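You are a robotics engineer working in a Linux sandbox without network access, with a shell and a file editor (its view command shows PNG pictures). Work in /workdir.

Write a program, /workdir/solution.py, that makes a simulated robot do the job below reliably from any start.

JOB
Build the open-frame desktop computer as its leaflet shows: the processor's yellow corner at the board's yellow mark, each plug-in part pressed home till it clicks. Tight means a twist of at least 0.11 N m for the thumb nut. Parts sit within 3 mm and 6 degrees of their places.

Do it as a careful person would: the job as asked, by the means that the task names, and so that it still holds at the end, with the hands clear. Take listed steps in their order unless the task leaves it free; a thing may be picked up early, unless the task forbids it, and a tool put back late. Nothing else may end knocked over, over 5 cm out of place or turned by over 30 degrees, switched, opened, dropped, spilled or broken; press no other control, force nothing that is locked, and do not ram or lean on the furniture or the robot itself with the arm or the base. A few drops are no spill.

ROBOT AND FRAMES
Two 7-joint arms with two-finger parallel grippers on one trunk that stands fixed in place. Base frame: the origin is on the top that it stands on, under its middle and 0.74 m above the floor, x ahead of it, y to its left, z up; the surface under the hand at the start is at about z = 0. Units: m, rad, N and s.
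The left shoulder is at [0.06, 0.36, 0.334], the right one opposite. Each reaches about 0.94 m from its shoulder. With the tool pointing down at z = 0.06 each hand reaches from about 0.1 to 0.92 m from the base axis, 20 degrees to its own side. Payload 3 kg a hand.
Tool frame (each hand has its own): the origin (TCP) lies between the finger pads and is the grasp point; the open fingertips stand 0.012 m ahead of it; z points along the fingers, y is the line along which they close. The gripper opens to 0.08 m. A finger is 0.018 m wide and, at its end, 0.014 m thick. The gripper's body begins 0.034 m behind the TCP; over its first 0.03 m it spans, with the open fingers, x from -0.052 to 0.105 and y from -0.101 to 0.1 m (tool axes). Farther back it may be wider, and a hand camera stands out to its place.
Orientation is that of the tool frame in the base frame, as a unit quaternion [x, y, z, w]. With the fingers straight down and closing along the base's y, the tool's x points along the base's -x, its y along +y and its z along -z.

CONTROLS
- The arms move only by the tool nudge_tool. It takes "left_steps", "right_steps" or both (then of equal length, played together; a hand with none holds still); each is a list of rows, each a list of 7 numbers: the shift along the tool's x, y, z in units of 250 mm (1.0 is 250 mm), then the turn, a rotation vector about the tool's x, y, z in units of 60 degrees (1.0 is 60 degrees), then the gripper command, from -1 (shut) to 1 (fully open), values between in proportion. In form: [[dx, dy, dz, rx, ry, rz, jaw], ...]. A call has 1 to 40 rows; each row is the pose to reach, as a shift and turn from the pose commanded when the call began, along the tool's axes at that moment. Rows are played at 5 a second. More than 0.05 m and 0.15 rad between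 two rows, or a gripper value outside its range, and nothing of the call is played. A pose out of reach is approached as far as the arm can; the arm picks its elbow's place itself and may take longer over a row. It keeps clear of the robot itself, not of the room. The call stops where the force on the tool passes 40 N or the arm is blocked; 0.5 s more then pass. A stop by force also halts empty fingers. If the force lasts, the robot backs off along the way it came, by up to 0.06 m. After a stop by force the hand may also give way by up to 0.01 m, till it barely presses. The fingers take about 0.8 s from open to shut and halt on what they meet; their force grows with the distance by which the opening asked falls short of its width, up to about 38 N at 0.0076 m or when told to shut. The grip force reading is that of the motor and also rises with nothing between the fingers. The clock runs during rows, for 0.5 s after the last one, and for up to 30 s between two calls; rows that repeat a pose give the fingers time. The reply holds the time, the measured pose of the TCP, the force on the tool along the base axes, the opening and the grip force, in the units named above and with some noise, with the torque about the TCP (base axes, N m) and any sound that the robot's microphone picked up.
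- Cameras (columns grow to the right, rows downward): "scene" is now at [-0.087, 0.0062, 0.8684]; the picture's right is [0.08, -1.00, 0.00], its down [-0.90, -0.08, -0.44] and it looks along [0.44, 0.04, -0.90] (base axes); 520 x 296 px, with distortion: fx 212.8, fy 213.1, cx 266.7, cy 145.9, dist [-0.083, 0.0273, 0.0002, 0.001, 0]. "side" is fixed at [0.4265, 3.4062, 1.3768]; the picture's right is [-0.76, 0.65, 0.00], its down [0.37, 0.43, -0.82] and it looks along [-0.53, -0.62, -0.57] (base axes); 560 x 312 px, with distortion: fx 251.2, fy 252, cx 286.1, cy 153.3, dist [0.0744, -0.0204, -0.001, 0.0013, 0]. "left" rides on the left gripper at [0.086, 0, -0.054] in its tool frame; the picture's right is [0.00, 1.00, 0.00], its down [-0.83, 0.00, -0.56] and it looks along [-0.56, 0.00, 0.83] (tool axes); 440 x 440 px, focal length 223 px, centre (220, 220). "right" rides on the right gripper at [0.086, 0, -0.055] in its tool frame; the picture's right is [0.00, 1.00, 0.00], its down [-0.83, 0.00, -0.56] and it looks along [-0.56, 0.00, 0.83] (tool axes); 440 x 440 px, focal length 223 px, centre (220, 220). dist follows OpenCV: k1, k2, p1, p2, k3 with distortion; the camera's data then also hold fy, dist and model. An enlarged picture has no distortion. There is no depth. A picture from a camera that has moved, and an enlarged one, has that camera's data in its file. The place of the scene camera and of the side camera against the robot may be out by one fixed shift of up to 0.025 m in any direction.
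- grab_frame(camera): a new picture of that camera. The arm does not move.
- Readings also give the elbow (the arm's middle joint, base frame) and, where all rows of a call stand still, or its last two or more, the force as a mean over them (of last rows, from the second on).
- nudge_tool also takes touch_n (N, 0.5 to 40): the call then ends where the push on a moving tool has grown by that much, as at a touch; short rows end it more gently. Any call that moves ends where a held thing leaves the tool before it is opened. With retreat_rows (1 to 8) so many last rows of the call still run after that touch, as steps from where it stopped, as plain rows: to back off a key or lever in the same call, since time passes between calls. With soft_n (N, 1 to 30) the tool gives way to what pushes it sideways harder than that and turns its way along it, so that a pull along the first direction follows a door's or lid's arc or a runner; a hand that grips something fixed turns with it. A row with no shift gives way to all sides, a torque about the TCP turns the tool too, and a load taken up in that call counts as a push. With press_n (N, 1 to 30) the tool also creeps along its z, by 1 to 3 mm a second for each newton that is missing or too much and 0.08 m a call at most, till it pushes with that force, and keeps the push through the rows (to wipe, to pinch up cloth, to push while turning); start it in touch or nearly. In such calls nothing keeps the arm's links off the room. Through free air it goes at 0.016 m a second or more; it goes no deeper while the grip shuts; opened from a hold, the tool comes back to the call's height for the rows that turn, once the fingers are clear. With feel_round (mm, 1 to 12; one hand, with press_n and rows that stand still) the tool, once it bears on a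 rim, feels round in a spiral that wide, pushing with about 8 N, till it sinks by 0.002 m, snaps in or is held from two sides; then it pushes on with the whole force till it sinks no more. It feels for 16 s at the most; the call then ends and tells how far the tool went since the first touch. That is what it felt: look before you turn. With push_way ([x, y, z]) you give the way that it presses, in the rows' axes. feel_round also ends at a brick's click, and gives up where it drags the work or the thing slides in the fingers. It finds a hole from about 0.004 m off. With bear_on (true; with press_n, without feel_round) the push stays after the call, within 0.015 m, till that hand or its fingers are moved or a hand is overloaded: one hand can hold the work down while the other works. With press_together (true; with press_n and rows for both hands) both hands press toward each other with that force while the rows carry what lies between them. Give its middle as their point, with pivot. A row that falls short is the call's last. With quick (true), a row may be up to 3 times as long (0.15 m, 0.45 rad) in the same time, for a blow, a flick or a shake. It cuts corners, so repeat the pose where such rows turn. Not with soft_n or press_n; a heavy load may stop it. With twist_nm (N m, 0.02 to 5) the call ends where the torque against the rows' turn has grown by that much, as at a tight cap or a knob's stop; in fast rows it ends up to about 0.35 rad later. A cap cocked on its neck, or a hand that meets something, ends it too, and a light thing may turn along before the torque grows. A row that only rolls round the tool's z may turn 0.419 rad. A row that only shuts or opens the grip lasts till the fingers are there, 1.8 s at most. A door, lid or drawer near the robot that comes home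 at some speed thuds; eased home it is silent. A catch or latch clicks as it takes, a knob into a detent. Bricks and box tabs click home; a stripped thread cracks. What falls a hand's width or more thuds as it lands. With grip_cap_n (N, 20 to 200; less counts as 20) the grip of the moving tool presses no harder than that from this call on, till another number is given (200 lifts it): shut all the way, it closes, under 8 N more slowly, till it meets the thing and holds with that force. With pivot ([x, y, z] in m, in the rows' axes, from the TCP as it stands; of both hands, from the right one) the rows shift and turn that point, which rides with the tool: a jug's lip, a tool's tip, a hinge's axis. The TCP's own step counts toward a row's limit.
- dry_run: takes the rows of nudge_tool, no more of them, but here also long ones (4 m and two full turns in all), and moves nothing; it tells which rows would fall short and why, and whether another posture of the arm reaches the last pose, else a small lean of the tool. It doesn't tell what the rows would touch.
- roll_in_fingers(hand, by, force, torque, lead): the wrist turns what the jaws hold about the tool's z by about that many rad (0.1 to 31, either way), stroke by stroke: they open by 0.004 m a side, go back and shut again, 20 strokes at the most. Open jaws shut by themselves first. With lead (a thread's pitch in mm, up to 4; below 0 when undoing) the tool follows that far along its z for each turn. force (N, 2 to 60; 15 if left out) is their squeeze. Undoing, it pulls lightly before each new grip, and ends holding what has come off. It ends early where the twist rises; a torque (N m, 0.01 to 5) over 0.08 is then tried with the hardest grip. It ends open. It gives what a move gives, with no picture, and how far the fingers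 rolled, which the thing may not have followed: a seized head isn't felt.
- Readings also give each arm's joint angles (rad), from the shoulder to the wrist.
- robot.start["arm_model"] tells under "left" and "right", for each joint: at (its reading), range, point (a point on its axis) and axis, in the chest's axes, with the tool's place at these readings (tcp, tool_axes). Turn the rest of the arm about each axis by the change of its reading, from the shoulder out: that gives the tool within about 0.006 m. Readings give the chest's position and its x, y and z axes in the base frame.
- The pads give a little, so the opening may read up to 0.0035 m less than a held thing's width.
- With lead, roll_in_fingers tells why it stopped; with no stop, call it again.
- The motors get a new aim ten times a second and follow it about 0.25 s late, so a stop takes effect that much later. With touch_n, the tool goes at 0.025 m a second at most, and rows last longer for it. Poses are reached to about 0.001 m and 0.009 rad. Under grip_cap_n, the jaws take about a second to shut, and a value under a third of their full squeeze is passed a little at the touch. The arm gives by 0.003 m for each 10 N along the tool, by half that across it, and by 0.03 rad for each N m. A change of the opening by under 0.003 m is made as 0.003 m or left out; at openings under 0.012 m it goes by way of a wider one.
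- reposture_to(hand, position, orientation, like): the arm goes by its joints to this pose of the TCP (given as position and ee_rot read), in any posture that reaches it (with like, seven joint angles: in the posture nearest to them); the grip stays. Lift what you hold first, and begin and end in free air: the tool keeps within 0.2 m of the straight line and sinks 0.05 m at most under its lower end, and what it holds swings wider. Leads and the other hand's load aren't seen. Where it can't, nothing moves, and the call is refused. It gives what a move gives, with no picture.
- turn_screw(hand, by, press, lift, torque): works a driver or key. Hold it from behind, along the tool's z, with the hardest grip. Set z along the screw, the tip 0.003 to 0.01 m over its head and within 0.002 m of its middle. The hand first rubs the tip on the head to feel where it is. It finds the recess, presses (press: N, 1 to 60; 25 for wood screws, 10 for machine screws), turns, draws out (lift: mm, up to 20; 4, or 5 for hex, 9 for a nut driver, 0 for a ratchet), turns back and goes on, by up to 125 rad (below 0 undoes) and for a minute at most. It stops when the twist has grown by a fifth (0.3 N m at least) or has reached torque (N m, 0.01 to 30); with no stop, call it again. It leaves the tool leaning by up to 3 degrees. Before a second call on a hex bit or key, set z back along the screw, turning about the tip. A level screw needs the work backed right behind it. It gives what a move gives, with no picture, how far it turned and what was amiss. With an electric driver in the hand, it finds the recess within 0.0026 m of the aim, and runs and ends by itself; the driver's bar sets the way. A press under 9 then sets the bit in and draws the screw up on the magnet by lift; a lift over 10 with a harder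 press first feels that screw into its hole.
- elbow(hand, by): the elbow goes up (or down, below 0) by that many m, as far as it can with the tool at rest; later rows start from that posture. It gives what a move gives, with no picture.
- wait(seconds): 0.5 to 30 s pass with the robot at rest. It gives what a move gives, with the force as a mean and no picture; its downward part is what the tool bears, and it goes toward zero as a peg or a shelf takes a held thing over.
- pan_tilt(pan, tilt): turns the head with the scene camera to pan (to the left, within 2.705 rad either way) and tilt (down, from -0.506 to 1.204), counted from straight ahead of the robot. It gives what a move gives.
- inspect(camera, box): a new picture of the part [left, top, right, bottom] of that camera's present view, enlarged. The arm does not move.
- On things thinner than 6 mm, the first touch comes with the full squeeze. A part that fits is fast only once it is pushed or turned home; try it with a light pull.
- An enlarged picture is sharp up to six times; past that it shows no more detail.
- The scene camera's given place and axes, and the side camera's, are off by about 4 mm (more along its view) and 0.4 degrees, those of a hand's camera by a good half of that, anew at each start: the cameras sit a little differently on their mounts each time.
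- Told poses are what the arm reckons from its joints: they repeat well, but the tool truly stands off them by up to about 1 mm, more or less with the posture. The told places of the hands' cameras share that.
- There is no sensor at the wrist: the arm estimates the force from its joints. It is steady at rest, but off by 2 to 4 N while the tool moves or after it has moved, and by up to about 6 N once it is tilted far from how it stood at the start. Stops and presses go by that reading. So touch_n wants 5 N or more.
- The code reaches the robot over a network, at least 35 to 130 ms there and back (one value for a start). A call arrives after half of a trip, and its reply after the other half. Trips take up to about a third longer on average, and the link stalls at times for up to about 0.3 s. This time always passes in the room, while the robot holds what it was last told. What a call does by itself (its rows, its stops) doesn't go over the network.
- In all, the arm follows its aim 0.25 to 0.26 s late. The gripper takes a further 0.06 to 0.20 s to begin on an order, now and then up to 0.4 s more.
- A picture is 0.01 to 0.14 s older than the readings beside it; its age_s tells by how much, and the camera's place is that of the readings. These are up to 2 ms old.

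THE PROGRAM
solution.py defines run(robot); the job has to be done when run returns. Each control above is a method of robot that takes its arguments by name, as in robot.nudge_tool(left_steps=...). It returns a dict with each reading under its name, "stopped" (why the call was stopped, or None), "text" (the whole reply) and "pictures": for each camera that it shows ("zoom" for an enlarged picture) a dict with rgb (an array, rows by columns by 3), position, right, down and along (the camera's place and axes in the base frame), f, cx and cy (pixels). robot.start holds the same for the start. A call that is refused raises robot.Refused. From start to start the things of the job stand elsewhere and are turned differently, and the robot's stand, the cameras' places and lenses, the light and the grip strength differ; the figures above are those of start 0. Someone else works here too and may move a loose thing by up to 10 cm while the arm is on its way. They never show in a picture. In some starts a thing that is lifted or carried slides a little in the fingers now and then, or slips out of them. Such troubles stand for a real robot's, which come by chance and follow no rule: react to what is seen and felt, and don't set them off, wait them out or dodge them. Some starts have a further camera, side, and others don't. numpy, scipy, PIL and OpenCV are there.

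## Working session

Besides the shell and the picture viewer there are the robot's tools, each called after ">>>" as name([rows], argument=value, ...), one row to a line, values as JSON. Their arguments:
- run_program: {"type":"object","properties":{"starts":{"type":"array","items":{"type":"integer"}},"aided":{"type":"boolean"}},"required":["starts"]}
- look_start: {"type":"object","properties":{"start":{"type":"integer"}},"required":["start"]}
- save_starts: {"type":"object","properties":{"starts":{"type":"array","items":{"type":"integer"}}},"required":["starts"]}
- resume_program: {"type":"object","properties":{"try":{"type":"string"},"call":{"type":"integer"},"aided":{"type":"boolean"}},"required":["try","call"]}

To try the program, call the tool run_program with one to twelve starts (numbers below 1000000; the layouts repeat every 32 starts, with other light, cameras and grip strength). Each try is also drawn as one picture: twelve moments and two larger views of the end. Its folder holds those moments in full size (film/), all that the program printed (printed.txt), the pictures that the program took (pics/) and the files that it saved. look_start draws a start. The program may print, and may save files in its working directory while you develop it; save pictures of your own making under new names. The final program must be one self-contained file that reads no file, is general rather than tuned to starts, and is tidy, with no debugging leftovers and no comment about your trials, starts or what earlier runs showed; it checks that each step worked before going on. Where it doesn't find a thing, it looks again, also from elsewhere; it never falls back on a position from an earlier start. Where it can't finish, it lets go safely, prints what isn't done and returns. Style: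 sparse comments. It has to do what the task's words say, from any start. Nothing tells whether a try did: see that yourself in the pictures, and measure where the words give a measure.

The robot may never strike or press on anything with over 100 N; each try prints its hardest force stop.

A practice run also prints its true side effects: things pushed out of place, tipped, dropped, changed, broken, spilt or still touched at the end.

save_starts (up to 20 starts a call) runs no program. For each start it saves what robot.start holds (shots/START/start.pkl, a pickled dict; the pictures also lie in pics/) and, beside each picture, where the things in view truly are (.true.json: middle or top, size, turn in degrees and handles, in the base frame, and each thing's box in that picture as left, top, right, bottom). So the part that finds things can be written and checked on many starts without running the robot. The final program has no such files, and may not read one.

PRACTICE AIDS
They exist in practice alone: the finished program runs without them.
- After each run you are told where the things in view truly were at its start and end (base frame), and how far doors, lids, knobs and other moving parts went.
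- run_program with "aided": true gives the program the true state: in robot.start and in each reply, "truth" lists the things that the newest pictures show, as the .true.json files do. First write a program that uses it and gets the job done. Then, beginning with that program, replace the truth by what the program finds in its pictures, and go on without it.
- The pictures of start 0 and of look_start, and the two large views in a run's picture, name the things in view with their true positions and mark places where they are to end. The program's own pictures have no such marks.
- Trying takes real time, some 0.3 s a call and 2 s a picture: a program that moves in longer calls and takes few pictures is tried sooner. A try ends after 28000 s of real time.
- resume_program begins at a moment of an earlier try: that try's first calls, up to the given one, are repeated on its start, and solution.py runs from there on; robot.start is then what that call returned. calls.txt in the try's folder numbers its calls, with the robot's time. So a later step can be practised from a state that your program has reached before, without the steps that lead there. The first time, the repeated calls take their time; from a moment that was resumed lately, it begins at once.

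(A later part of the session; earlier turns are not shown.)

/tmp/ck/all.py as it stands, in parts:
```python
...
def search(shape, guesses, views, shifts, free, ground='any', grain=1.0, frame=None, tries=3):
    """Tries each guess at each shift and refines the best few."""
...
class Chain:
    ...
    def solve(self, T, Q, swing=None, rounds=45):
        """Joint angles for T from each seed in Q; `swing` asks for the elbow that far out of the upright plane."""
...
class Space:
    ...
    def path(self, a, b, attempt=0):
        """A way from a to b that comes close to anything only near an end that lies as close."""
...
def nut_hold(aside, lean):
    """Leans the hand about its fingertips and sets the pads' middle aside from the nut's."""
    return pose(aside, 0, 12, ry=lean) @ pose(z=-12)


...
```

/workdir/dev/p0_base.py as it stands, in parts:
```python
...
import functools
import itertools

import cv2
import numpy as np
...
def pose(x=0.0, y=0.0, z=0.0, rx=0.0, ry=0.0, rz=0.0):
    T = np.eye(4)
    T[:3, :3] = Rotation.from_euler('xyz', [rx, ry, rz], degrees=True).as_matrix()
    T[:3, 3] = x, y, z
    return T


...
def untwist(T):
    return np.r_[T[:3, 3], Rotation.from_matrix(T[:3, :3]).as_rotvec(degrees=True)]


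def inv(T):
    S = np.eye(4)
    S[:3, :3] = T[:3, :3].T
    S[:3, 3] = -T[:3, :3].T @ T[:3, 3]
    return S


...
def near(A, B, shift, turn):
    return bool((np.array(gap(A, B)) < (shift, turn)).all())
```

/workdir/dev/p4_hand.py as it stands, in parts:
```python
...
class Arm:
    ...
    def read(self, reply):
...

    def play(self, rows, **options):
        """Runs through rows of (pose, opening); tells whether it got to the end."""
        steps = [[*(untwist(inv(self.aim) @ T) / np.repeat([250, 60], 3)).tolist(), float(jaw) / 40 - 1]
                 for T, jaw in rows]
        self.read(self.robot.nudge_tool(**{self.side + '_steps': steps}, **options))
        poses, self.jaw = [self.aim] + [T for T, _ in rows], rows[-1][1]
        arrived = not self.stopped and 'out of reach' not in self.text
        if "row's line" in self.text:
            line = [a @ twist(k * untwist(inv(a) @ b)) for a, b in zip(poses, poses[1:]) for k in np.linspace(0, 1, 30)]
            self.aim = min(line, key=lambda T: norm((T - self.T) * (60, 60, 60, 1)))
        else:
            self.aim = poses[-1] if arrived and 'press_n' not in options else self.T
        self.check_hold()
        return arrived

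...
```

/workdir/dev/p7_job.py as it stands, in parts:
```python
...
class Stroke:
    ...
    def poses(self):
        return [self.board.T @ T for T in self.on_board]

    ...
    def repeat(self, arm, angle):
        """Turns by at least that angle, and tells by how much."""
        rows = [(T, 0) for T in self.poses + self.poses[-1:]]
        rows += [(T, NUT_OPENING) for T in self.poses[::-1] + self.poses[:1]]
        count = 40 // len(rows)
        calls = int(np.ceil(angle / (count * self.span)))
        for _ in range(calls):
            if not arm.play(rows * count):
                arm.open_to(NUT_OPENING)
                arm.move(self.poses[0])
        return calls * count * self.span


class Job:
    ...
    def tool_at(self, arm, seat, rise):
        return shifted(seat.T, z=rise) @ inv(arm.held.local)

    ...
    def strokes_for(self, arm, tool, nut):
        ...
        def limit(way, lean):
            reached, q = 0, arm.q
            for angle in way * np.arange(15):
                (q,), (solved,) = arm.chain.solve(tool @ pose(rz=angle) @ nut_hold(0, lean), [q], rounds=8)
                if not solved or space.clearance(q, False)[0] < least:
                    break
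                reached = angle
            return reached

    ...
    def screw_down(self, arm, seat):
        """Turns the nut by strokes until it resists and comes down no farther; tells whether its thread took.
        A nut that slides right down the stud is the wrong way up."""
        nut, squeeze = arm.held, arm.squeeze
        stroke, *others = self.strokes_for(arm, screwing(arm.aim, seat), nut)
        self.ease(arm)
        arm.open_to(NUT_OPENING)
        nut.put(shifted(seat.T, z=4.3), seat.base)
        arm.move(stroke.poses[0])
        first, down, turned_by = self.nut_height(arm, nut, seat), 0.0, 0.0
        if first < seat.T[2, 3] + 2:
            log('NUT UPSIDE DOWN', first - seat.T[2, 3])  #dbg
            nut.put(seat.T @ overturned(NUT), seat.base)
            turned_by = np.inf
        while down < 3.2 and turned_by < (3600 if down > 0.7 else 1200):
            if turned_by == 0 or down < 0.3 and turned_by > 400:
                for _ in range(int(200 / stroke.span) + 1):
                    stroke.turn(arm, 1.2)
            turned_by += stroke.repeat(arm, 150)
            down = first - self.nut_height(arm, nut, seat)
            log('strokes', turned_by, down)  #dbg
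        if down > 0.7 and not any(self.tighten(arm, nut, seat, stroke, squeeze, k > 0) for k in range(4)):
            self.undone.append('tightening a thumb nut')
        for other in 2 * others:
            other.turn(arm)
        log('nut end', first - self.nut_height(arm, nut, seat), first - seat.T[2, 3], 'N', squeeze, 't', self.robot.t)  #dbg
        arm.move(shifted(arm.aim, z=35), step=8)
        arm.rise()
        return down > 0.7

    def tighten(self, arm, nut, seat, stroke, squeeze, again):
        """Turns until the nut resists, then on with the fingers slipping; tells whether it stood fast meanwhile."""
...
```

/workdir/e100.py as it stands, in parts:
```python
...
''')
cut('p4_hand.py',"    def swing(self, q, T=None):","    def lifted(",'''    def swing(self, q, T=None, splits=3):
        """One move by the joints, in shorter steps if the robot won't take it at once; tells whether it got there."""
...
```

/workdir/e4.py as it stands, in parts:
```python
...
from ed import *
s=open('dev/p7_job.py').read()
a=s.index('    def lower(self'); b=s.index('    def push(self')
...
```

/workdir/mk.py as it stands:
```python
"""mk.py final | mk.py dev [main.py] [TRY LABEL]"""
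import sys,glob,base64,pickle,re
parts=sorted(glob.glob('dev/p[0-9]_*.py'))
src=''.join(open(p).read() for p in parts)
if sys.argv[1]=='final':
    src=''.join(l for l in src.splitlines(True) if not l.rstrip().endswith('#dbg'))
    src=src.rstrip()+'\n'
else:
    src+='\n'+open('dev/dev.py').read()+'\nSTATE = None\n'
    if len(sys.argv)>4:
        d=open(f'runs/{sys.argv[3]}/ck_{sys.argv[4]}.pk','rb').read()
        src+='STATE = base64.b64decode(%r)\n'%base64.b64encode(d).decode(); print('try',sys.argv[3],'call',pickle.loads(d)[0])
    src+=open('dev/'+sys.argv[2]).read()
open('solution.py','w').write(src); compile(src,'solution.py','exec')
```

```bash
cd /workdir; cat dev/m1.py; cat > /tmp/e.py <<'E'
import sys; sys.path.insert(0,'dev'); from ed import *
sub('p0_base.py',("import itertools\n","import itertools\nimport re\n"))
sub('p4_hand.py',("""    def play(self, rows, **options):
        \"\"\"Runs through rows of (pose, opening); tells whether it got to the end.\"\"\"
        steps = [[*(untwist(inv(self.aim) @ T) / np.repeat([250, 60], 3)).tolist(), float(jaw) / 40 - 1]
                 for T, jaw in rows]
        self.read(self.robot.nudge_tool(**{self.side + '_steps': steps}, **options))
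""","""    def steps(self, rows):
        return {self.side + '_steps': [[*(untwist(inv(self.aim) @ T) / np.repeat([250, 60], 3)).tolist(),
                                        float(jaw) / 40 - 1] for T, jaw in rows]}

    def reachable(self, poses):
        \"\"\"The first of these poses, as far as the robot says that it can follow them with one to spare.\"\"\"
        text = self.robot.dry_run(**self.steps([(T, self.jaw) for T in poses]))['text']
        short = re.search(r'fall short: row (\\d+)', text)
        return poses[:max(0, int(short[1]) - 2)] if short else poses

    def play(self, rows, **options):
        \"\"\"Runs through rows of (pose, opening); tells whether it got to the end.\"\"\"
        self.read(self.robot.nudge_tool(**self.steps(rows), **options))
"""))
sub('p7_job.py',("""            reached, q = 0, arm.q
            for angle in way * np.arange(15):
                (q,), (solved,) = arm.chain.solve(tool @ pose(rz=angle) @ nut_hold(0, lean), [q], rounds=8)
""","""            reached, q, angles = 0, arm.q, way * np.arange(15)
            for angle, T in zip(angles, arm.reachable([tool @ pose(rz=a) @ nut_hold(0, lean) for a in angles])):
                (q,), (solved,) = arm.chain.solve(T, [q], rounds=8)
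"""),("""            if not arm.play(rows * count):
""","""            if not (near(arm.aim, self.poses[0], 10, 8) and arm.play(rows * count)):
"""),("""        nut, squeeze = arm.held, arm.squeeze
""","""        nut, squeeze, tool = arm.held, arm.squeeze, self.tool_at(arm, seat, 0)
"""),("""        if down > 0.7 and not any(self.tighten(arm, nut, seat, stroke, squeeze, k > 0) for k in range(4)):
            self.undone.append('tightening a thumb nut')
""","""        if down > 0.7 and not any(self.tighten(arm, nut, seat, stroke, squeeze, k > 0) for k in range(4)):
            self.undone.append('tightening a thumb nut')
        if down <= 0.7 and np.isfinite(turned_by):
            self.bench.refused.append((arm, tool))
"""))
E
python3 /tmp/e.py; grep -n "\bre\b" dev/p*.py | head; for r in 045 046 049 053; do for d in runs/${r}_start*; do echo -n "$d: "; grep "^arc" $d/log.txt | sed 's/np.[a-z0-9]*//g' | awk '{print}' | python3 -c "
import sys,re
for l in sys.stdin:
    m=re.findall(r'-?\d+\.?\d*',l); print('[%s,%s|%s %s]'%(m[0],m[1],m[2],m[3]), l.split()[-1].split(',')[:2], end=' ')
print()"; done; done | sed "s/'//g" | cut -c1-220
```

```text
def run(robot):
    robot=Spy(robot)
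    try:
        if STATE: job=restore(STATE,robot); [a.read(robot.start) for a in job.bench.arms]
        else: job=Job(robot)
        try:
            if not STATE:
                job.bench.overview(); job.bench.survey(); job.list_seats(); checkpoint(job,'survey')
            job.build()
        except (Trouble, robot.Refused) as e:
            log('STOPPED',e,traceback.format_exc()); print('Stopped:',e,len(job.seats))
        job.withdraw(); log('END',robot.n,robot.t,job.undone); print(job.undone)
    except Exception: log('EXC',traceback.format_exc()); print('EXC')
dev/p0_base.py:5:import re
dev/p4_hand.py:114:        short = re.search(r'fall short: row (\d+)', text)
runs/045_start64: [4,0|-26 42] [287.8, 158.3] [0,0|-18 66] [440.8, 153.9] [0,0|-38 56] [283.7, 6.0] [0,0|-48 92] [435.7, 2.3] 
runs/045_start65: [4,0|-26 40] [273.7, 12.3] [2,0|-24 62] [425.7, 18.7] [0,0|-40 58] [279.7, -139.4] [0,0|-48 96] [431.7, -134.5] 
runs/045_start67: [4,0|-24 38] [217.5, 121.8] [2,0|-54 52] [369.6, 130.4] [0,0|-40 58] [223.7, -28.3] [0,0|-48 96] [375.4, -21.7] 
runs/045_start69: [4,0|-24 38] [291.2, 107.8] [2,0|-24 64] [443.3, 97.3] [0,0|-18 56] [278.8, -41.9] [0,0|-48 96] [430.7, -55.1] 
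runs/045_start71: [-4,0|-24 40] [222.4, -218.6] [0,0|-20 68] [219.8, -65.7] [0,0|-18 56] [373.2, -216.7] [0,0|-48 90] [372.4, -65.1] 
runs/045_start73: [4,0|-28 46] [253.6, 6.8] [0,0|-18 64] [406.3, 12.4] [0,0|-40 60] [258.0, -142.8] [0,0|-44 88] [409.0, -140.0] 
runs/045_start75: [4,0|-26 42] [284.9, 18.5] [0,0|-22 70] [438.3, 24.5] [0,0|-38 56] [288.9, -131.0] [0,0|-48 96] [441.1, -128.9] 
runs/045_start77: [4,0|-26 42] [244.4, 68.9] [0,0|-48 56] [397.9, 66.6] [0,0|-38 56] [239.8, -79.7] [0,0|-46 90] [391.0, -83.8] 
runs/046_start103: [-4,0|-24 40] [221.7, -218.7] [2,0|-24 64] [219.9, -66.5] [0,0|-18 56] [373.3, -216.9] [0,0|-46 88] [372.5, -65.4] 
runs/046_start66: [-4,0|-26 42] [340.9, -133.6] [2,0|-24 64] [189.2, -123.3] [0,0|-38 56] [352.8, 16.0] [0,0|-46 92] [200.2, 29.3] 
runs/046_start68: [4,0|-24 40] [273.5, 30.3] [0,0|-20 68] [424.7, 31.3] [0,0|-36 54] [273.3, -120.9] [0,0|-48 90] [424.8, -120.7] 
runs/046_start70: [4,0|-28 44] [285.3, 29.6] [0,0|-48 54] [437.4, 33.1] [0,0|-40 58] [288.3, -120.7] [0,0|-48 94] [441.1, -119.6] 
runs/046_start74: [4,0|-26 42] [267.1, 113.7] [0,0|-48 56] [419.0, 126.1] [0,0|-38 56] [278.0, -35.8] [0,0|-48 92] [428.0, -24.9] 
runs/046_start76: [-4,0|-26 22] [148.7, 63.9] [0,0|-18 64] [301.1, 64.2] [4,0|-26 54] [149.5, -88.5] [0,0|-48 92] [302.0, -86.8] 
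runs/046_start78: [4,0|-24 38] [276.0, 105.6] [2,0|-54 54] [429.7, 110.4] [0,0|-36 52] [278.0, -42.0] [0,0|-48 96] [430.0, -42.4] 
runs/046_start79: [-4,0|-24 40] [392.4, 103.6] [0,0|-20 68] [377.9, -46.6] [0,0|-38 56] [242.7, 120.3] [0,0|-46 86] [226.4, -31.2] 
runs/049_start100: [4,0|-26 40] [272.8, 30.5] [2,0|-54 52] [426.0, 31.0] [0,0|-38 54] [272.7, -120.2] [0,0|-48 96] [424.8, -119.5] 
runs/049_start102: [4,0|-28 46] [284.3, 29.2] [0,0|-48 54] [436.0, 32.2] [0,0|-18 60] [287.5, -122.9] [0,0|-44 88] [439.3, -119.6] 
runs/049_start104: [-4,0|-26 42] [375.6, 16.4] [0,0|-48 56] [366.6, -136.2] [0,0|-40 58] [226.8, 26.3] [0,0|-48 94] [213.1, -125.2] 
runs/049_start108: [-3,0|-22 22] [149.9, 63.4] [0,0|-48 54] [299.7, 64.6] [3,0|-28 54] [150.3, -89.9] [0,0|-48 92] [302.6, -86.8] 
runs/049_start110: [4,0|-28 44] [275.0, 107.4] [0,0|-48 56] [426.3, 109.3] [0,0|-36 54] [278.0, -45.3] [0,0|-48 94] [428.8, -41.6] 
runs/049_start111: [-4,0|-24 40] [393.4, 104.0] [2,0|-54 52] [378.0, -47.8] [0,0|-38 56] [244.2, 120.0] [0,0|-44 84] [229.8, -29.9] 
runs/049_start96: [4,0|-16 42] [287.7, 157.5] [0,0|-20 68] [440.0, 154.7] [0,0|-36 54] [284.2, 5.5] [0,0|-48 92] [436.0, 3.0] 
runs/049_start98: [-4,0|-24 38] [340.9, -133.8] [3,0|-46 62] [188.5, -122.9] [0,0|-42 60] [353.3, 16.7] [0,0|-48 94] [201.0, 29.7] 
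runs/053_start129: [4,0|-24 40] [272.6, 12.0] [0,0|-22 70] [424.2, 18.6] [0,0|-18 56] [278.6, -140.7] [0,0|-48 94] [431.7, -132.9] 
runs/053_start131: [4,0|-28 44] [216.2, 121.6] [0,0|-18 64] [367.4, 130.7] 
runs/053_start133: [4,0|-24 40] [291.5, 107.3] [0,0|-48 56] [443.7, 96.9] [0,0|-18 56] [278.8, -41.7] [0,0|-48 94] [429.8, -55.4] 
runs/053_start135: [-4,0|-28 44] [221.7, -217.9] [0,0|-18 64] [219.4, -65.5] [0,0|-20 60] [372.9, -216.3] [0,0|-44 88] [372.8, -64.5] 
runs/053_start137: [4,0|-24 38] [253.2, 6.8] [2,0|-54 52] [404.8, 11.6] [0,0|-38 54] [257.4, -144.6] [0,0|-48 94] [407.8, -139.5] 
runs/053_start139: [4,0|-24 38] [285.0, 18.4] [0,0|-40 60] [437.7, 23.8] [0,0|-38 56] [291.1, -134.1] [0,0|-48 94] [442.4, -128.3] 
runs/053_start141: [4,0|-26 40] [244.8, 68.7] [2,0|-24 62] [397.3, 66.8] [0,0|-40 58] [240.8, -80.0] [0,0|-48 96] [390.5, -85.9] 
runs/053_start142: [4,0|-26 42] [276.2, 106.4] [0,0|-48 54] [428.4, 109.6] [0,0|-38 56] [278.8, -44.1] [0,0|-48 92] [430.6, -41.7] 
```

```bash
cd /workdir; sed 's/            job.build()/            job.seats=job.seats[:9]; job.build()/' dev/m1.py > dev/m18.py; python3 mk.py dev m18.py
```

```text
(no output)
```

>>> run_program(starts=[24,56,50,55,44,34,39,58])

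```text
start 24: the program ran to its end; ended at 1853 s after 989 calls; force stops 1, the hardest at 40 N; side effects: none; picture: runs/058_start24/film.png
truly, at the start (base frame, m): open computer frame middle [0.27, -0.117, 0.019], turned -79.0 degrees; main board middle [0.304, 0.118, 0.036], turned -83.0 degrees; brass spacer middle [0.499, 0.08, 0.007], turned -27.0 degrees; processor middle [0.44, 0.083, 0.002], turned 1.0 degrees; thumb nut middle [0.472, 0.216, 0.005], turned -6.0 degrees; memory module middle [0.346, -0.292, 0.026], turned -90.0 degrees; memory module middle [0.346, -0.33, 0.026], turned -90.0 degrees; graphics card middle [0.303, -0.553, 0.014], turned -53.0 degrees; power module middle [0.371, -0.375, 0.029], turned -90.0 degrees; drive module middle [0.52, -0.457, 0.007], turned -178.0 degrees; heat sink middle [0.483, -0.132, 0.02], turned -96.0 degrees; cooling fan middle [0.478, -0.266, 0.007], turned -93.0 degrees; computer leaflet middle [0.633, -0.11, 0.133], turned -90.0 degrees; processor block middle [0.481, -0.03, 0.007], turned -90.0 degrees; card holder middle [0.311, -0.38, 0.01], turned -90.0 degrees
truly, at the end (base frame, m): open computer frame middle [0.266, -0.118, 0.019], turned -79.0 degrees; main board middle [0.267, -0.118, 0.042], turned -79.0 degrees; brass spacer middle [0.206, -0.206, 0.019], turned -35.0 degrees; processor middle [0.44, 0.083, 0.002], turned 1.0 degrees; thumb nut middle [0.355, -0.178, 0.034], turned -165.0 degrees; thumb nut middle [0.205, -0.206, 0.034], turned -145.0 degrees; thumb nut middle [0.177, -0.057, 0.034], turned -25.0 degrees; thumb nut middle [0.327, -0.029, 0.034], turned 169.0 degrees; memory module middle [0.346, -0.292, 0.026], turned -90.0 degrees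; memory module middle [0.346, -0.33, 0.026], turned -90.0 degrees; graphics card middle [0.303, -0.553, 0.014], turned -53.0 degrees; wireless card middle [0.384, -0.465, 0.025], turned -90.0 degrees; boot stick middle [0.336, -0.465, 0.03], turned -90.0 degrees; power module middle [0.371, -0.375, 0.029], turned -90.0 degrees; power button module middle [0.306, -0.375, 0.016], turned -24.0 degrees; drive module middle [0.52, -0.457, 0.007], turned -178.0 degrees
[]

start 56: the program ran to its end; ended at 1943 s after 1022 calls; force stops 0; side effects: none; picture: runs/058_start56/film.png
truly, at the start (base frame, m): open computer frame middle [0.27, -0.118, 0.019], turned -79.0 degrees; main board middle [0.304, 0.118, 0.036], turned -83.0 degrees; brass spacer middle [0.458, 0.11, 0.007], turned 155.0 degrees; brass spacer middle [0.499, 0.08, 0.007], turned -27.0 degrees; processor middle [0.44, 0.083, 0.002], turned 1.0 degrees; thumb nut middle [0.392, 0.304, 0.005], turned -115.0 degrees; thumb nut middle [0.472, 0.216, 0.005], turned -6.0 degrees; memory module middle [0.346, -0.292, 0.026], turned -90.0 degrees; memory module middle [0.346, -0.33, 0.026], turned -90.0 degrees; graphics card middle [0.302, -0.553, 0.014], turned -53.0 degrees; power module middle [0.371, -0.375, 0.029], turned -90.0 degrees; drive module middle [0.52, -0.458, 0.007], turned -178.0 degrees; heat sink middle [0.483, -0.132, 0.02], turned -96.0 degrees; cooling fan middle [0.478, -0.266, 0.007], turned -93.0 degrees; computer leaflet middle [0.633, -0.11, 0.133], turned -90.0 degrees; processor block middle [0.481, -0.03, 0.007], turned -90.0 degrees
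truly, at the end (base frame, m): open computer frame middle [0.266, -0.115, 0.019], turned -79.0 degrees; main board middle [0.265, -0.114, 0.042], turned -79.0 degrees; brass spacer middle [0.326, -0.026, 0.019], turned 123.0 degrees; brass spacer middle [0.206, -0.203, 0.019], turned -36.0 degrees; processor middle [0.44, 0.083, 0.002], turned 2.0 degrees; thumb nut middle [0.355, -0.175, 0.034], turned 168.0 degrees; thumb nut middle [0.205, -0.203, 0.034], turned -137.0 degrees; thumb nut middle [0.177, -0.054, 0.034], turned -40.0 degrees; thumb nut middle [0.327, -0.026, 0.034], turned 112.0 degrees; memory module middle [0.346, -0.292, 0.026], turned -90.0 degrees; memory module middle [0.346, -0.33, 0.026], turned -90.0 degrees; graphics card middle [0.302, -0.553, 0.014], turned -53.0 degrees; wireless card middle [0.384, -0.465, 0.025], turned -90.0 degrees; boot stick middle [0.336, -0.465, 0.03], turned -90.0 degrees; power module middle [0.371, -0.375, 0.029], turned -90.0 degrees; power button module middle [0.306, -0.375, 0.016], turned -24.0 degrees
[]

start 50: the program ran to its end; ended at 2010 s after 1092 calls; force stops 0; side effects: none; picture: runs/058_start50/film.png
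truly, at the start (base frame, m): open computer frame middle [0.213, 0.089, 0.019], turned -9.0 degrees; main board middle [0.319, 0.356, 0.036], turned -85.0 degrees; brass spacer middle [0.448, 0.352, 0.007], turned -158.0 degrees; brass spacer middle [0.518, 0.451, 0.007], turned -147.0 degrees; brass spacer middle [0.52, 0.358, 0.007], turned -23.0 degrees; processor middle [0.477, 0.301, 0.002], turned -14.0 degrees; thumb nut middle [0.493, 0.417, 0.005], turned 89.0 degrees; memory module middle [0.298, -0.139, 0.026], turned -98.0 degrees; memory module middle [0.293, -0.176, 0.026], turned -98.0 degrees; graphics card middle [0.078, -0.187, 0.014], turned -39.0 degrees; boot stick middle [0.265, -0.309, 0.03], turned -98.0 degrees; power module middle [0.312, -0.224, 0.029], turned -98.0 degrees; power button module middle [0.266, -0.215, 0.016], turned 6.0 degrees; drive module middle [0.531, -0.141, 0.007], turned -118.0 degrees; heat sink middle [0.426, 0.078, 0.02], turned -97.0 degrees; cooling fan middle [0.438, -0.093, 0.007], turned -56.0 degrees
truly, at the end (base frame, m): open computer frame middle [0.209, 0.09, 0.019], turned -9.0 degrees; main board middle [0.209, 0.089, 0.042], turned -9.0 degrees; brass spacer middle [0.146, 0.177, 0.019], turned -156.0 degrees; brass spacer middle [0.297, 0.152, 0.019], turned -174.0 degrees; brass spacer middle [0.272, 0.003, 0.019], turned -81.0 degrees; processor middle [0.477, 0.301, 0.002], turned -14.0 degrees; thumb nut middle [0.296, 0.152, 0.034], turned 66.0 degrees; thumb nut middle [0.272, 0.002, 0.034], turned -173.0 degrees; memory module middle [0.298, -0.139, 0.026], turned -98.0 degrees; memory module middle [0.293, -0.176, 0.026], turned -98.0 degrees; graphics card middle [0.078, -0.187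, 0.014], turned -39.0 degrees; wireless card middle [0.313, -0.315, 0.025], turned -98.0 degrees; boot stick middle [0.265, -0.309, 0.03], turned -98.0 degrees; power module middle [0.312, -0.224, 0.029], turned -98.0 degrees; power button module middle [0.266, -0.215, 0.016], turned 6.0 degrees; drive module middle [0.531, -0.141, 0.007], turned -118.0 degrees
[]

start 55: the program ran to its end; ended at 2048 s after 1128 calls; force stops 0; side effects: none; picture: runs/058_start55/film.png
truly, at the start (base frame, m): open computer frame middle [0.257, -0.159, 0.019], turned -179.0 degrees; main board middle [0.334, 0.054, 0.036], turned -88.0 degrees; brass spacer middle [0.472, 0.095, 0.007], turned 9.0 degrees; brass spacer middle [0.431, -0.079, 0.007], turned -134.0 degrees; processor middle [0.521, 0.04, 0.002], turned -1.0 degrees; thumb nut middle [0.428, 0.098, 0.005], turned -14.0 degrees; thumb nut middle [0.407, 0.232, 0.005], turned 161.0 degrees; memory module middle [0.334, -0.344, 0.026], turned -86.0 degrees; memory module middle [0.336, -0.382, 0.026], turned -86.0 degrees; graphics card middle [0.178, -0.509, 0.016], turned -39.0 degrees; wireless card middle [0.382, -0.514, 0.025], turned -86.0 degrees; boot stick middle [0.334, -0.517, 0.03], turned -86.0 degrees; power module middle [0.364, -0.425, 0.029], turned -86.0 degrees; power button module middle [0.62, -0.415, 0.008], turned 97.0 degrees; drive module middle [0.489, -0.365, 0.007], turned -55.0 degrees; heat sink middle [0.455, -0.238, 0.02], turned 17.0 degrees
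truly, at the end (base frame, m): open computer frame middle [0.256, -0.159, 0.019], turned 179.0 degrees; main board middle [0.256, -0.159, 0.042], turned 179.0 degrees; brass spacer middle [0.332, -0.236, 0.019], turned 8.0 degrees; brass spacer middle [0.334, -0.084, 0.019], turned -135.0 degrees; processor middle [0.521, 0.04, 0.002], turned -1.0 degrees; thumb nut middle [0.333, -0.084, 0.034], turned -44.0 degrees; thumb nut middle [0.179, -0.234, 0.034], turned 26.0 degrees; thumb nut middle [0.331, -0.236, 0.034], turned -14.0 degrees; thumb nut middle [0.181, -0.082, 0.034], turned 59.0 degrees; memory module middle [0.334, -0.344, 0.026], turned -86.0 degrees; memory module middle [0.336, -0.382, 0.026], turned -86.0 degrees; graphics card middle [0.178, -0.509, 0.016], turned -39.0 degrees; wireless card middle [0.382, -0.514, 0.025], turned -86.0 degrees; boot stick middle [0.334, -0.517, 0.03], turned -86.0 degrees; power module middle [0.364, -0.425, 0.029], turned -86.0 degrees; power button module middle [0.62, -0.415, 0.008], turned 97.0 degrees
[]

start 44: the program ran to its end; ended at 2136 s after 1151 calls; force stops 0; side effects: none; picture: runs/058_start44/film.png
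truly, at the start (base frame, m): open computer frame middle [0.226, -0.012, 0.019], turned -89.0 degrees; main board middle [0.25, 0.226, 0.036], turned -91.0 degrees; processor middle [0.41, -0.017, 0.016], turned 5.0 degrees; memory module middle [0.29, -0.186, 0.026], turned -90.0 degrees; memory module middle [0.29, -0.224, 0.026], turned -90.0 degrees; graphics card middle [0.287, -0.47, 0.01], turned 0.0 degrees; power module middle [0.315, -0.269, 0.029], turned -90.0 degrees; power button module middle [0.005, -0.236, 0.008], turned -126.0 degrees; drive module middle [0.499, -0.291, 0.007], turned -150.0 degrees; heat sink middle [0.459, 0.341, 0.02], turned -121.0 degrees; cooling fan middle [0.399, -0.111, 0.007], turned -99.0 degrees; computer leaflet middle [0.583, -0.01, 0.133], turned -90.0 degrees; processor block middle [0.422, 0.0, 0.007], turned -54.0 degrees; card holder middle [0.255, -0.274, 0.01], turned -90.0 degrees
truly, at the end (base frame, m): open computer frame middle [0.224, -0.012, 0.019], turned -90.0 degrees; main board middle [0.224, -0.012, 0.042], turned -90.0 degrees; processor middle [0.41, -0.017, 0.016], turned 5.0 degrees; thumb nut middle [0.148, -0.089, 0.034], turned -18.0 degrees; thumb nut middle [0.3, -0.088, 0.034], turned 89.0 degrees; thumb nut middle [0.299, 0.064, 0.034], turned -58.0 degrees; memory module middle [0.29, -0.186, 0.026], turned -90.0 degrees; memory module middle [0.29, -0.224, 0.026], turned -90.0 degrees; graphics card middle [0.287, -0.47, 0.01], turned 0.0 degrees; wireless card middle [0.329, -0.359, 0.025], turned -90.0 degrees; boot stick middle [0.281, -0.359, 0.03], turned -90.0 degrees; power module middle [0.315, -0.269, 0.029], turned -90.0 degrees; power button module middle [0.005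, -0.236, 0.008], turned -126.0 degrees; drive module middle [0.499, -0.291, 0.007], turned -150.0 degrees; heat sink middle [0.459, 0.341, 0.02], turned -121.0 degrees; cooling fan middle [0.399, -0.111, 0.007], turned -99.0 degrees
[]

start 34: the program ran to its end; ended at 1757 s after 951 calls; force stops 0; side effects: none; picture: runs/058_start34/film.png
truly, at the start (base frame, m): open computer frame middle [0.271, -0.052, 0.019], turned 86.0 degrees; main board middle [0.34, 0.173, 0.036], turned -92.0 degrees; brass spacer middle [0.477, 0.009, 0.007], turned -150.0 degrees; processor middle [0.484, 0.128, 0.002], turned 162.0 degrees; thumb nut middle [0.412, -0.15, 0.005], turned 2.0 degrees; thumb nut middle [0.546, 0.248, 0.005], turned -82.0 degrees; memory module middle [0.41, -0.272, 0.026], turned -95.0 degrees; memory module middle [0.407, -0.31, 0.026], turned -95.0 degrees; graphics card middle [0.288, -0.475, 0.017], turned 29.0 degrees; wireless card middle [0.432, -0.448, 0.025], turned -95.0 degrees; boot stick middle [0.384, -0.444, 0.03], turned -95.0 degrees; power module middle [0.427, -0.357, 0.029], turned -95.0 degrees; power button module middle [0.138, -0.234, 0.008], turned 141.0 degrees; drive module middle [0.533, -0.275, 0.007], turned -107.0 degrees; heat sink middle [0.497, -0.149, 0.02], turned 111.0 degrees; cooling fan middle [0.638, -0.376, 0.007], turned 110.0 degrees
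truly, at the end (base frame, m): open computer frame middle [0.269, -0.051, 0.019], turned 85.0 degrees; main board middle [0.269, -0.05, 0.042], turned 85.0 degrees; brass spacer middle [0.2, 0.032, 0.019], turned 1.0 degrees; brass spacer middle [0.339, -0.133, 0.019], turned -159.0 degrees; processor middle [0.484, 0.128, 0.002], turned 162.0 degrees; thumb nut middle [0.187, -0.121, 0.034], turned -179.0 degrees; thumb nut middle [0.351, 0.019, 0.034], turned -42.0 degrees; thumb nut middle [0.339, -0.133, 0.034], turned -77.0 degrees; thumb nut middle [0.2, 0.031, 0.034], turned 166.0 degrees; memory module middle [0.41, -0.272, 0.026], turned -95.0 degrees; memory module middle [0.407, -0.31, 0.026], turned -95.0 degrees; graphics card middle [0.288, -0.475, 0.017], turned 29.0 degrees; wireless card middle [0.432, -0.448, 0.025], turned -95.0 degrees; boot stick middle [0.384, -0.444, 0.03], turned -95.0 degrees; power module middle [0.427, -0.357, 0.029], turned -95.0 degrees; power button module middle [0.138, -0.234, 0.008], turned 141.0 degrees
[]

start 39: the program ran to its end; ended at 1651 s after 945 calls; force stops 0; side effects: none; picture: runs/058_start39/film.png
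truly, at the start (base frame, m): open computer frame middle [0.297, -0.141, 0.019], turned 1.0 degrees; main board middle [0.318, 0.131, 0.036], turned -95.0 degrees; brass spacer middle [0.442, 0.096, 0.007], turned 84.0 degrees; processor middle [0.484, -0.024, 0.016], turned -5.0 degrees; thumb nut middle [0.469, 0.216, 0.005], turned -104.0 degrees; thumb nut middle [0.484, 0.138, 0.005], turned 74.0 degrees; memory module middle [0.346, -0.292, 0.026], turned -90.0 degrees; memory module middle [0.346, -0.33, 0.026], turned -90.0 degrees; graphics card middle [0.394, -0.575, 0.01], turned -162.0 degrees; wireless card middle [0.384, -0.465, 0.025], turned -90.0 degrees; boot stick middle [0.336, -0.465, 0.03], turned -90.0 degrees; power module middle [0.371, -0.375, 0.029], turned -90.0 degrees; drive module middle [0.544, -0.423, 0.007], turned -173.0 degrees; heat sink middle [0.476, -0.124, 0.02], turned -82.0 degrees; cooling fan middle [0.48, -0.23, 0.007], turned -90.0 degrees; computer leaflet middle [0.633, -0.11, 0.133], turned -90.0 degrees
truly, at the end (base frame, m): open computer frame middle [0.298, -0.142, 0.019], turned 1.0 degrees; main board middle [0.298, -0.142, 0.042], turned 1.0 degrees; brass spacer middle [0.374, -0.217, 0.019], turned 65.0 degrees; processor middle [0.484, -0.024, 0.016], turned -5.0 degrees; thumb nut middle [0.375, -0.217, 0.034], turned 165.0 degrees; thumb nut middle [0.373, -0.065, 0.034], turned 43.0 degrees; thumb nut middle [0.223, -0.219, 0.034], turned 80.0 degrees; thumb nut middle [0.221, -0.067, 0.034], turned -22.0 degrees; memory module middle [0.346, -0.292, 0.026], turned -90.0 degrees; memory module middle [0.346, -0.33, 0.026], turned -90.0 degrees; graphics card middle [0.394, -0.575, 0.01], turned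 -162.0 degrees; wireless card middle [0.384, -0.465, 0.025], turned -90.0 degrees; boot stick middle [0.336, -0.465, 0.03], turned -90.0 degrees; power module middle [0.371, -0.375, 0.029], turned -90.0 degrees; power button module middle [0.264, -0.365, 0.016], turned -52.0 degrees; drive module middle [0.544, -0.423, 0.007], turned -173.0 degrees
[]

start 58: the program ran to its end; ended at 1894 s after 1052 calls; force stops 0; side effects: none; picture: runs/058_start58/film.png
truly, at the start (base frame, m): open computer frame middle [0.276, -0.04, 0.019], turned -90.0 degrees; main board middle [0.253, 0.184, 0.036], turned -88.0 degrees; brass spacer middle [0.4, 0.297, 0.007], turned 6.0 degrees; brass spacer middle [0.481, 0.279, 0.007], turned 160.0 degrees; brass spacer middle [0.448, 0.17, 0.007], turned 30.0 degrees; processor middle [0.385, 0.199, 0.002], turned 11.0 degrees; thumb nut middle [0.435, 0.125, 0.005], turned 39.0 degrees; thumb nut middle [0.501, 0.201, 0.005], turned 132.0 degrees; thumb nut middle [0.39, 0.25, 0.005], turned 162.0 degrees; thumb nut middle [0.453, 0.389, 0.005], turned 98.0 degrees; memory module middle [0.358, -0.193, 0.026], turned -90.0 degrees; memory module middle [0.358, -0.231, 0.026], turned -90.0 degrees; graphics card middle [0.278, -0.327, 0.022], turned 97.0 degrees; wireless card middle [0.395, -0.366, 0.025], turned -90.0 degrees; boot stick middle [0.347, -0.366, 0.03], turned -90.0 degrees; power module middle [0.383, -0.276, 0.029], turned -90.0 degrees
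truly, at the end (base frame, m): open computer frame middle [0.274, -0.037, 0.019], turned -92.0 degrees; main board middle [0.274, -0.037, 0.042], turned -92.0 degrees; brass spacer middle [0.353, 0.037, 0.019], turned -9.0 degrees; brass spacer middle [0.196, -0.11, 0.019], turned 155.0 degrees; brass spacer middle [0.201, 0.041, 0.019], turned 24.0 degrees; processor middle [0.385, 0.199, 0.002], turned 11.0 degrees; thumb nut middle [0.2, 0.041, 0.034], turned -40.0 degrees; thumb nut middle [0.196, -0.111, 0.034], turned 135.0 degrees; thumb nut middle [0.352, 0.037, 0.034], turned -76.0 degrees; thumb nut middle [0.348, -0.115, 0.034], turned -20.0 degrees; memory module middle [0.358, -0.193, 0.026], turned -90.0 degrees; memory module middle [0.358, -0.231, 0.026], turned -90.0 degrees; graphics card middle [0.278, -0.327, 0.022], turned 97.0 degrees; wireless card middle [0.395, -0.366, 0.025], turned -90.0 degrees; boot stick middle [0.347, -0.366, 0.03], turned -90.0 degrees; power module middle [0.383, -0.276, 0.029], turned -90.0 degrees
[]
```

```bash
cd /workdir; for d in runs/058_start*; do echo "== $d"; grep "^arc\|^tighten\|^nut end\|TROUBLE\|LOST" $d/log.txt | sed 's/np\.[a-z0-9]*(\([-0-9.]*\))/\1/g' | cut -c1-170 | awk '/^arc/{printf "\n%s",$0; next}{printf " | %s",$0}END{print ""}' | sed 's/,[-0-9.]*,[-0-9.]*,[-0-9.]*,[-0-9.]* |/ |/' | cut -c1-260; echo "short: $(grep -c 'would fall short' $d/full.txt) of $(grep -c ' dry_run' $d/full.txt); out of reach: $(grep -c 'out of reach' $d/full.txt)"; done
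```

```text
== runs/058_start24

arc [((4, 0), -26, 42), ((4, 0), -26, 42), ((4, 0), -26, 42)] (-56, 56) 180.5,-56.9 | tighten XX.X 1.24 | tighten X...XX.X 0.42 | tighten .....XXX -0.06 | nut end 5.06 4.01 N 28.1 t 897.2
arc [((0, 0), -18, 64), ((4, 0), -30, 72), ((0, 0), -18, 64)] (-56, 56) 328.8,-29.2 | tighten .....XXX -0.03 | nut end 3.94 3.77 N 27.9 t 1160.0
arc [((0, 12), -36, 54), ((4, 12), -46, 74), ((4, 0), -6, 38)] (-56, 56) 208.9,-207.8 | tighten .X.....X...XX -0.08 | tighten XXX 0.06 | nut end 4.85 4.06 N 28.1 t 1600.2
arc [((0, 0), -44, 90), ((-3, 0), -54, 96), ((-3, 0), -42, 96)] (-56, 56) 355.8,-178.1 | tighten .....XXX -0.03 | nut end 4.9 4.04 N 27.8 t 1846.9
short: 2 of 12; out of reach: 0
== runs/058_start34
 | LOST spacer 180.1,140.1 | LOST spacer 244.9,347.1,1.2,0.1,0.1,130.0
arc [((-4, 0), -26, 42), ((-4, 0), -26, 42), ((-4, 0), -26, 42)] (-56, 56) 340.9,-133.1 | tighten ...X.........XXX -0.04 | nut end 4.69 3.97 N 29.2 t 928.0
arc [((0, 0), -40, 68), ((4, 0), -50, 70), ((0, 0), -40, 68)] (-56, 56) 187.8,-122.7 | tighten X...X...... -0.03 | tighten XXX -0.03 | nut end 4.48 4.19 N 28.9 t 1258.2
arc [((0, 0), -38, 58), ((-4, 0), -50, 80), ((-4, 0), -48, 78)] (-56, 56) 351.1,16.9 | tighten .....XXX 0.04 | nut end 3.88 3.35 N 29.1 t 1530.4
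arc [((0, 0), -46, 90), ((2, 0), -54, 96), ((4, 0), -42, 96)] (-56, 56) 199.1,30.1 | tighten X..XX -0.04 | nut end 4.08 3.91 N 29.2 t 1750.3
short: 0 of 8; out of reach: 0
== runs/058_start39

arc [((-4, 0), -24, 38), ((-4, 0), -24, 38), ((-3, 12), -22, 38)] (0, 0) 220.8,-218.6 | tighten ......XXX -0.2 | nut end 3.81 4.45 N 30.4 t 848.9
arc [((0, 0), -20, 60), ((4, 0), -30, 70), ((-2, 0), 6, 38)] (-56, 56) 219.6,-67.3 | tighten ....XX...XXX 0.0 | nut end 4.04 3.94 N 31.0 t 1146.5
arc [((0, 0), -20, 58), ((-4, 0), -30, 78), ((-4, 0), -30, 78)] (-56, 56) 374.2,-216.5 | tighten .....XXX 0.19 | nut end 3.98 4.36 N 30.9 t 1411.8
arc [((0, 0), -48, 92), ((-2, 0), -54, 96), ((-4, 0), -42, 96)] (-56, 56) 372.7,-65.2 | tighten .....XXX -0.28 | nut end 4.4 4.24 N 30.6 t 1644.1
short: 2 of 16; out of reach: 0
== runs/058_start44
 | LOST spacer 439.8,119.6 | LOST main board 520.3,-460.2,3.7,0.1,-0.5,29.1
arc [((-4, 0), -26, 22), ((-4, 0), -26, 22), ((-4, -12), -22, 24)] (-48, 56) 149.0,63.7 | tighten .......XXX -0.22 | nut end -4.06 5.28 N 42.7 t 1030.9
arc [((0, 0), -54, 58), ((0, 0), -54, 58), ((2, 0), -48, 58)] (-56, 56) 299.3,64.8 | tighten .........XXX -0.02 | nut end 4.02 4.31 N 42.5 t 1328.3
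arc [((2, 0), -28, 52), ((-2, 0), -30, 44), ((4, 0), -26, 56)] (-56, 56) 149.6,-89.8 | tighten ............XX 0.09 | tighten ...XXX -0.13 | nut end 4.57 3.86 N 42.5 t 1847.7
arc [((0, 0), -46, 90), ((-2, 0), -54, 96), ((-4, 0), -42, 94)] (-56, 56) 300.8,-87.7 | tighten ......XX -0.11 | tighten XXX 0.02 | nut end 4.07 4.62 N 42.2 t 2129.7
short: 0 of 16; out of reach: 3
== runs/058_start50
 | LOST thumb nut 380.1,-20.1,1.3,-0.1,0.0,-59.9
arc [((-4, 0), -18, 34), ((-4, -12), -22, 28), ((-4, 0), -18, 34)] (0, 0) 126.7,24.7 | tighten ......X.....X....XXX -0.32 | nut end 4.44 4.32 N 34.0 t 984.8
arc [((4, 12), -26, 60), ((4, 12), -26, 60), ((2, 0), 0, 40)] (-56, 44) 149.5,177.3 | tighten ..XXX 0.55 | tighten .XXX 0.26 | nut end 4.23 3.98 N 33.9 t 1410.6
arc [((0, 0), -18, 56), ((-4, 0), -30, 78), ((-4, 0), -30, 78)] (-56, 56) 274.4,1.4 | tighten .....XXX -0.06 | nut end 4.04 3.96 N 33.9 t 1688.6
arc [((0, 0), -48, 96), ((-2, 0), -54, 96), ((-3, 0), -42, 96)] (-56, 56) 301.4,151.5 | tighten .......X 0.71 | tighten X.XX 0.22 | nut end 5.15 4.81 N 34.0 t 2002.8
short: 8 of 20; out of reach: 4
== runs/058_start55

arc [((-4, 0), -26, 40), ((-4, 0), -26, 40), ((-3, 12), -24, 42)] (-56, 56) 332.7,-82.3 | tighten ..............X.XX -0.08 | nut end 4.14 4.47 N 32.4 t 824.1
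arc [((2, 0), -54, 54), ((2, 0), -54, 54), ((-2, 0), -30, 36)] (-56, 56) 334.5,-234.7 | tighten ...........XX -0.02 | tighten .X.X.X -0.24 | nut end 4.2 3.99 N 33.1 t 1330.8
arc [((0, 0), -18, 54), ((4, 0), -30, 78), ((4, 0), -30, 78)] (-56, 56) 182.1,-82.6 | tighten .X.....X.X..X -0.03 | tighten XXX -0.04 | nut end 4.34 4.41 N 32.4 t 1698.8 | LOST thumb nut 286.6,297.6,-1.6,0.0,0.0,0.0
arc [((0, 0), -30, 74), ((-3, 0), -40, 84), ((0, 0), -30, 74)] (-40, 44) 180.0,-234.8 | tighten ...XX.X 0.04 | nut end 3.67 4.2 N 32.8 t 2038.8
short: 2 of 16; out of reach: 0
== runs/058_start56

arc [((4, 0), -24, 38), ((4, 0), -24, 38), ((3, -12), 6, 10)] (-56, 56) 180.4,-56.9 | tighten ................XXX 0.05 | nut end 4.66 4.07 N 44.0 t 816.0
arc [((2, 0), -54, 52), ((2, 0), -54, 52), ((-2, 0), -26, 32)] (-56, 56) 329.9,-28.3 | tighten ....X...XXX -0.18 | nut end 3.84 3.71 N 43.9 t 1226.2
arc [((2, 12), -42, 62), ((4, 12), -48, 72), ((4, 0), -10, 36)] (-56, 56) 207.9,-204.8 | tighten .......X.XX 0.21 | nut end 4.61 4.35 N 44.5 t 1591.1
arc [((0, 0), -48, 96), ((-2, 0), -54, 96), ((-2, 0), -42, 96)] (-56, 56) 355.6,-176.7 | tighten ......XX 0.07 | tighten X.X.X 0.14 | nut end 4.35 3.87 N 43.9 t 1936.9
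short: 3 of 20; out of reach: 0
== runs/058_start58
 | LOST spacer 253.4,385.3,0.2,0.0,0.0,50.0
arc [((4, 0), -26, 42), ((4, 0), -26, 42), ((4, 0), -26, 42)] (-56, 56) 200.8,37.0 | tighten .........X...XX.X 0.11 | nut end 4.43 4.44 N 38.4 t 891.5
arc [((0, 0), -18, 64), ((4, 0), -28, 68), ((0, 0), -18, 64)] (-56, 56) 353.1,36.3 | tighten ....X..X..X 0.21 | tighten XXX -0.04 | nut end 3.97 3.88 N 38.3 t 1212.2
arc [((0, 0), -40, 58), ((4, 0), -50, 78), ((4, 0), -48, 76)] (-56, 56) 197.5,-112.3 | tighten ...........XX -0.02 | tighten XXX 0.06 | nut end 4.34 3.72 N 37.8 t 1558.2
arc [((0, 0), -48, 94), ((-2, 0), -54, 96), ((-3, 0), -42, 96)] (-56, 56) 348.7,-115.4 | tighten .......X 0.12 | tighten .XXX 0.25 | nut end 4.82 4.5 N 38.1 t 1887.4
short: 0 of 8; out of reach: 0
```

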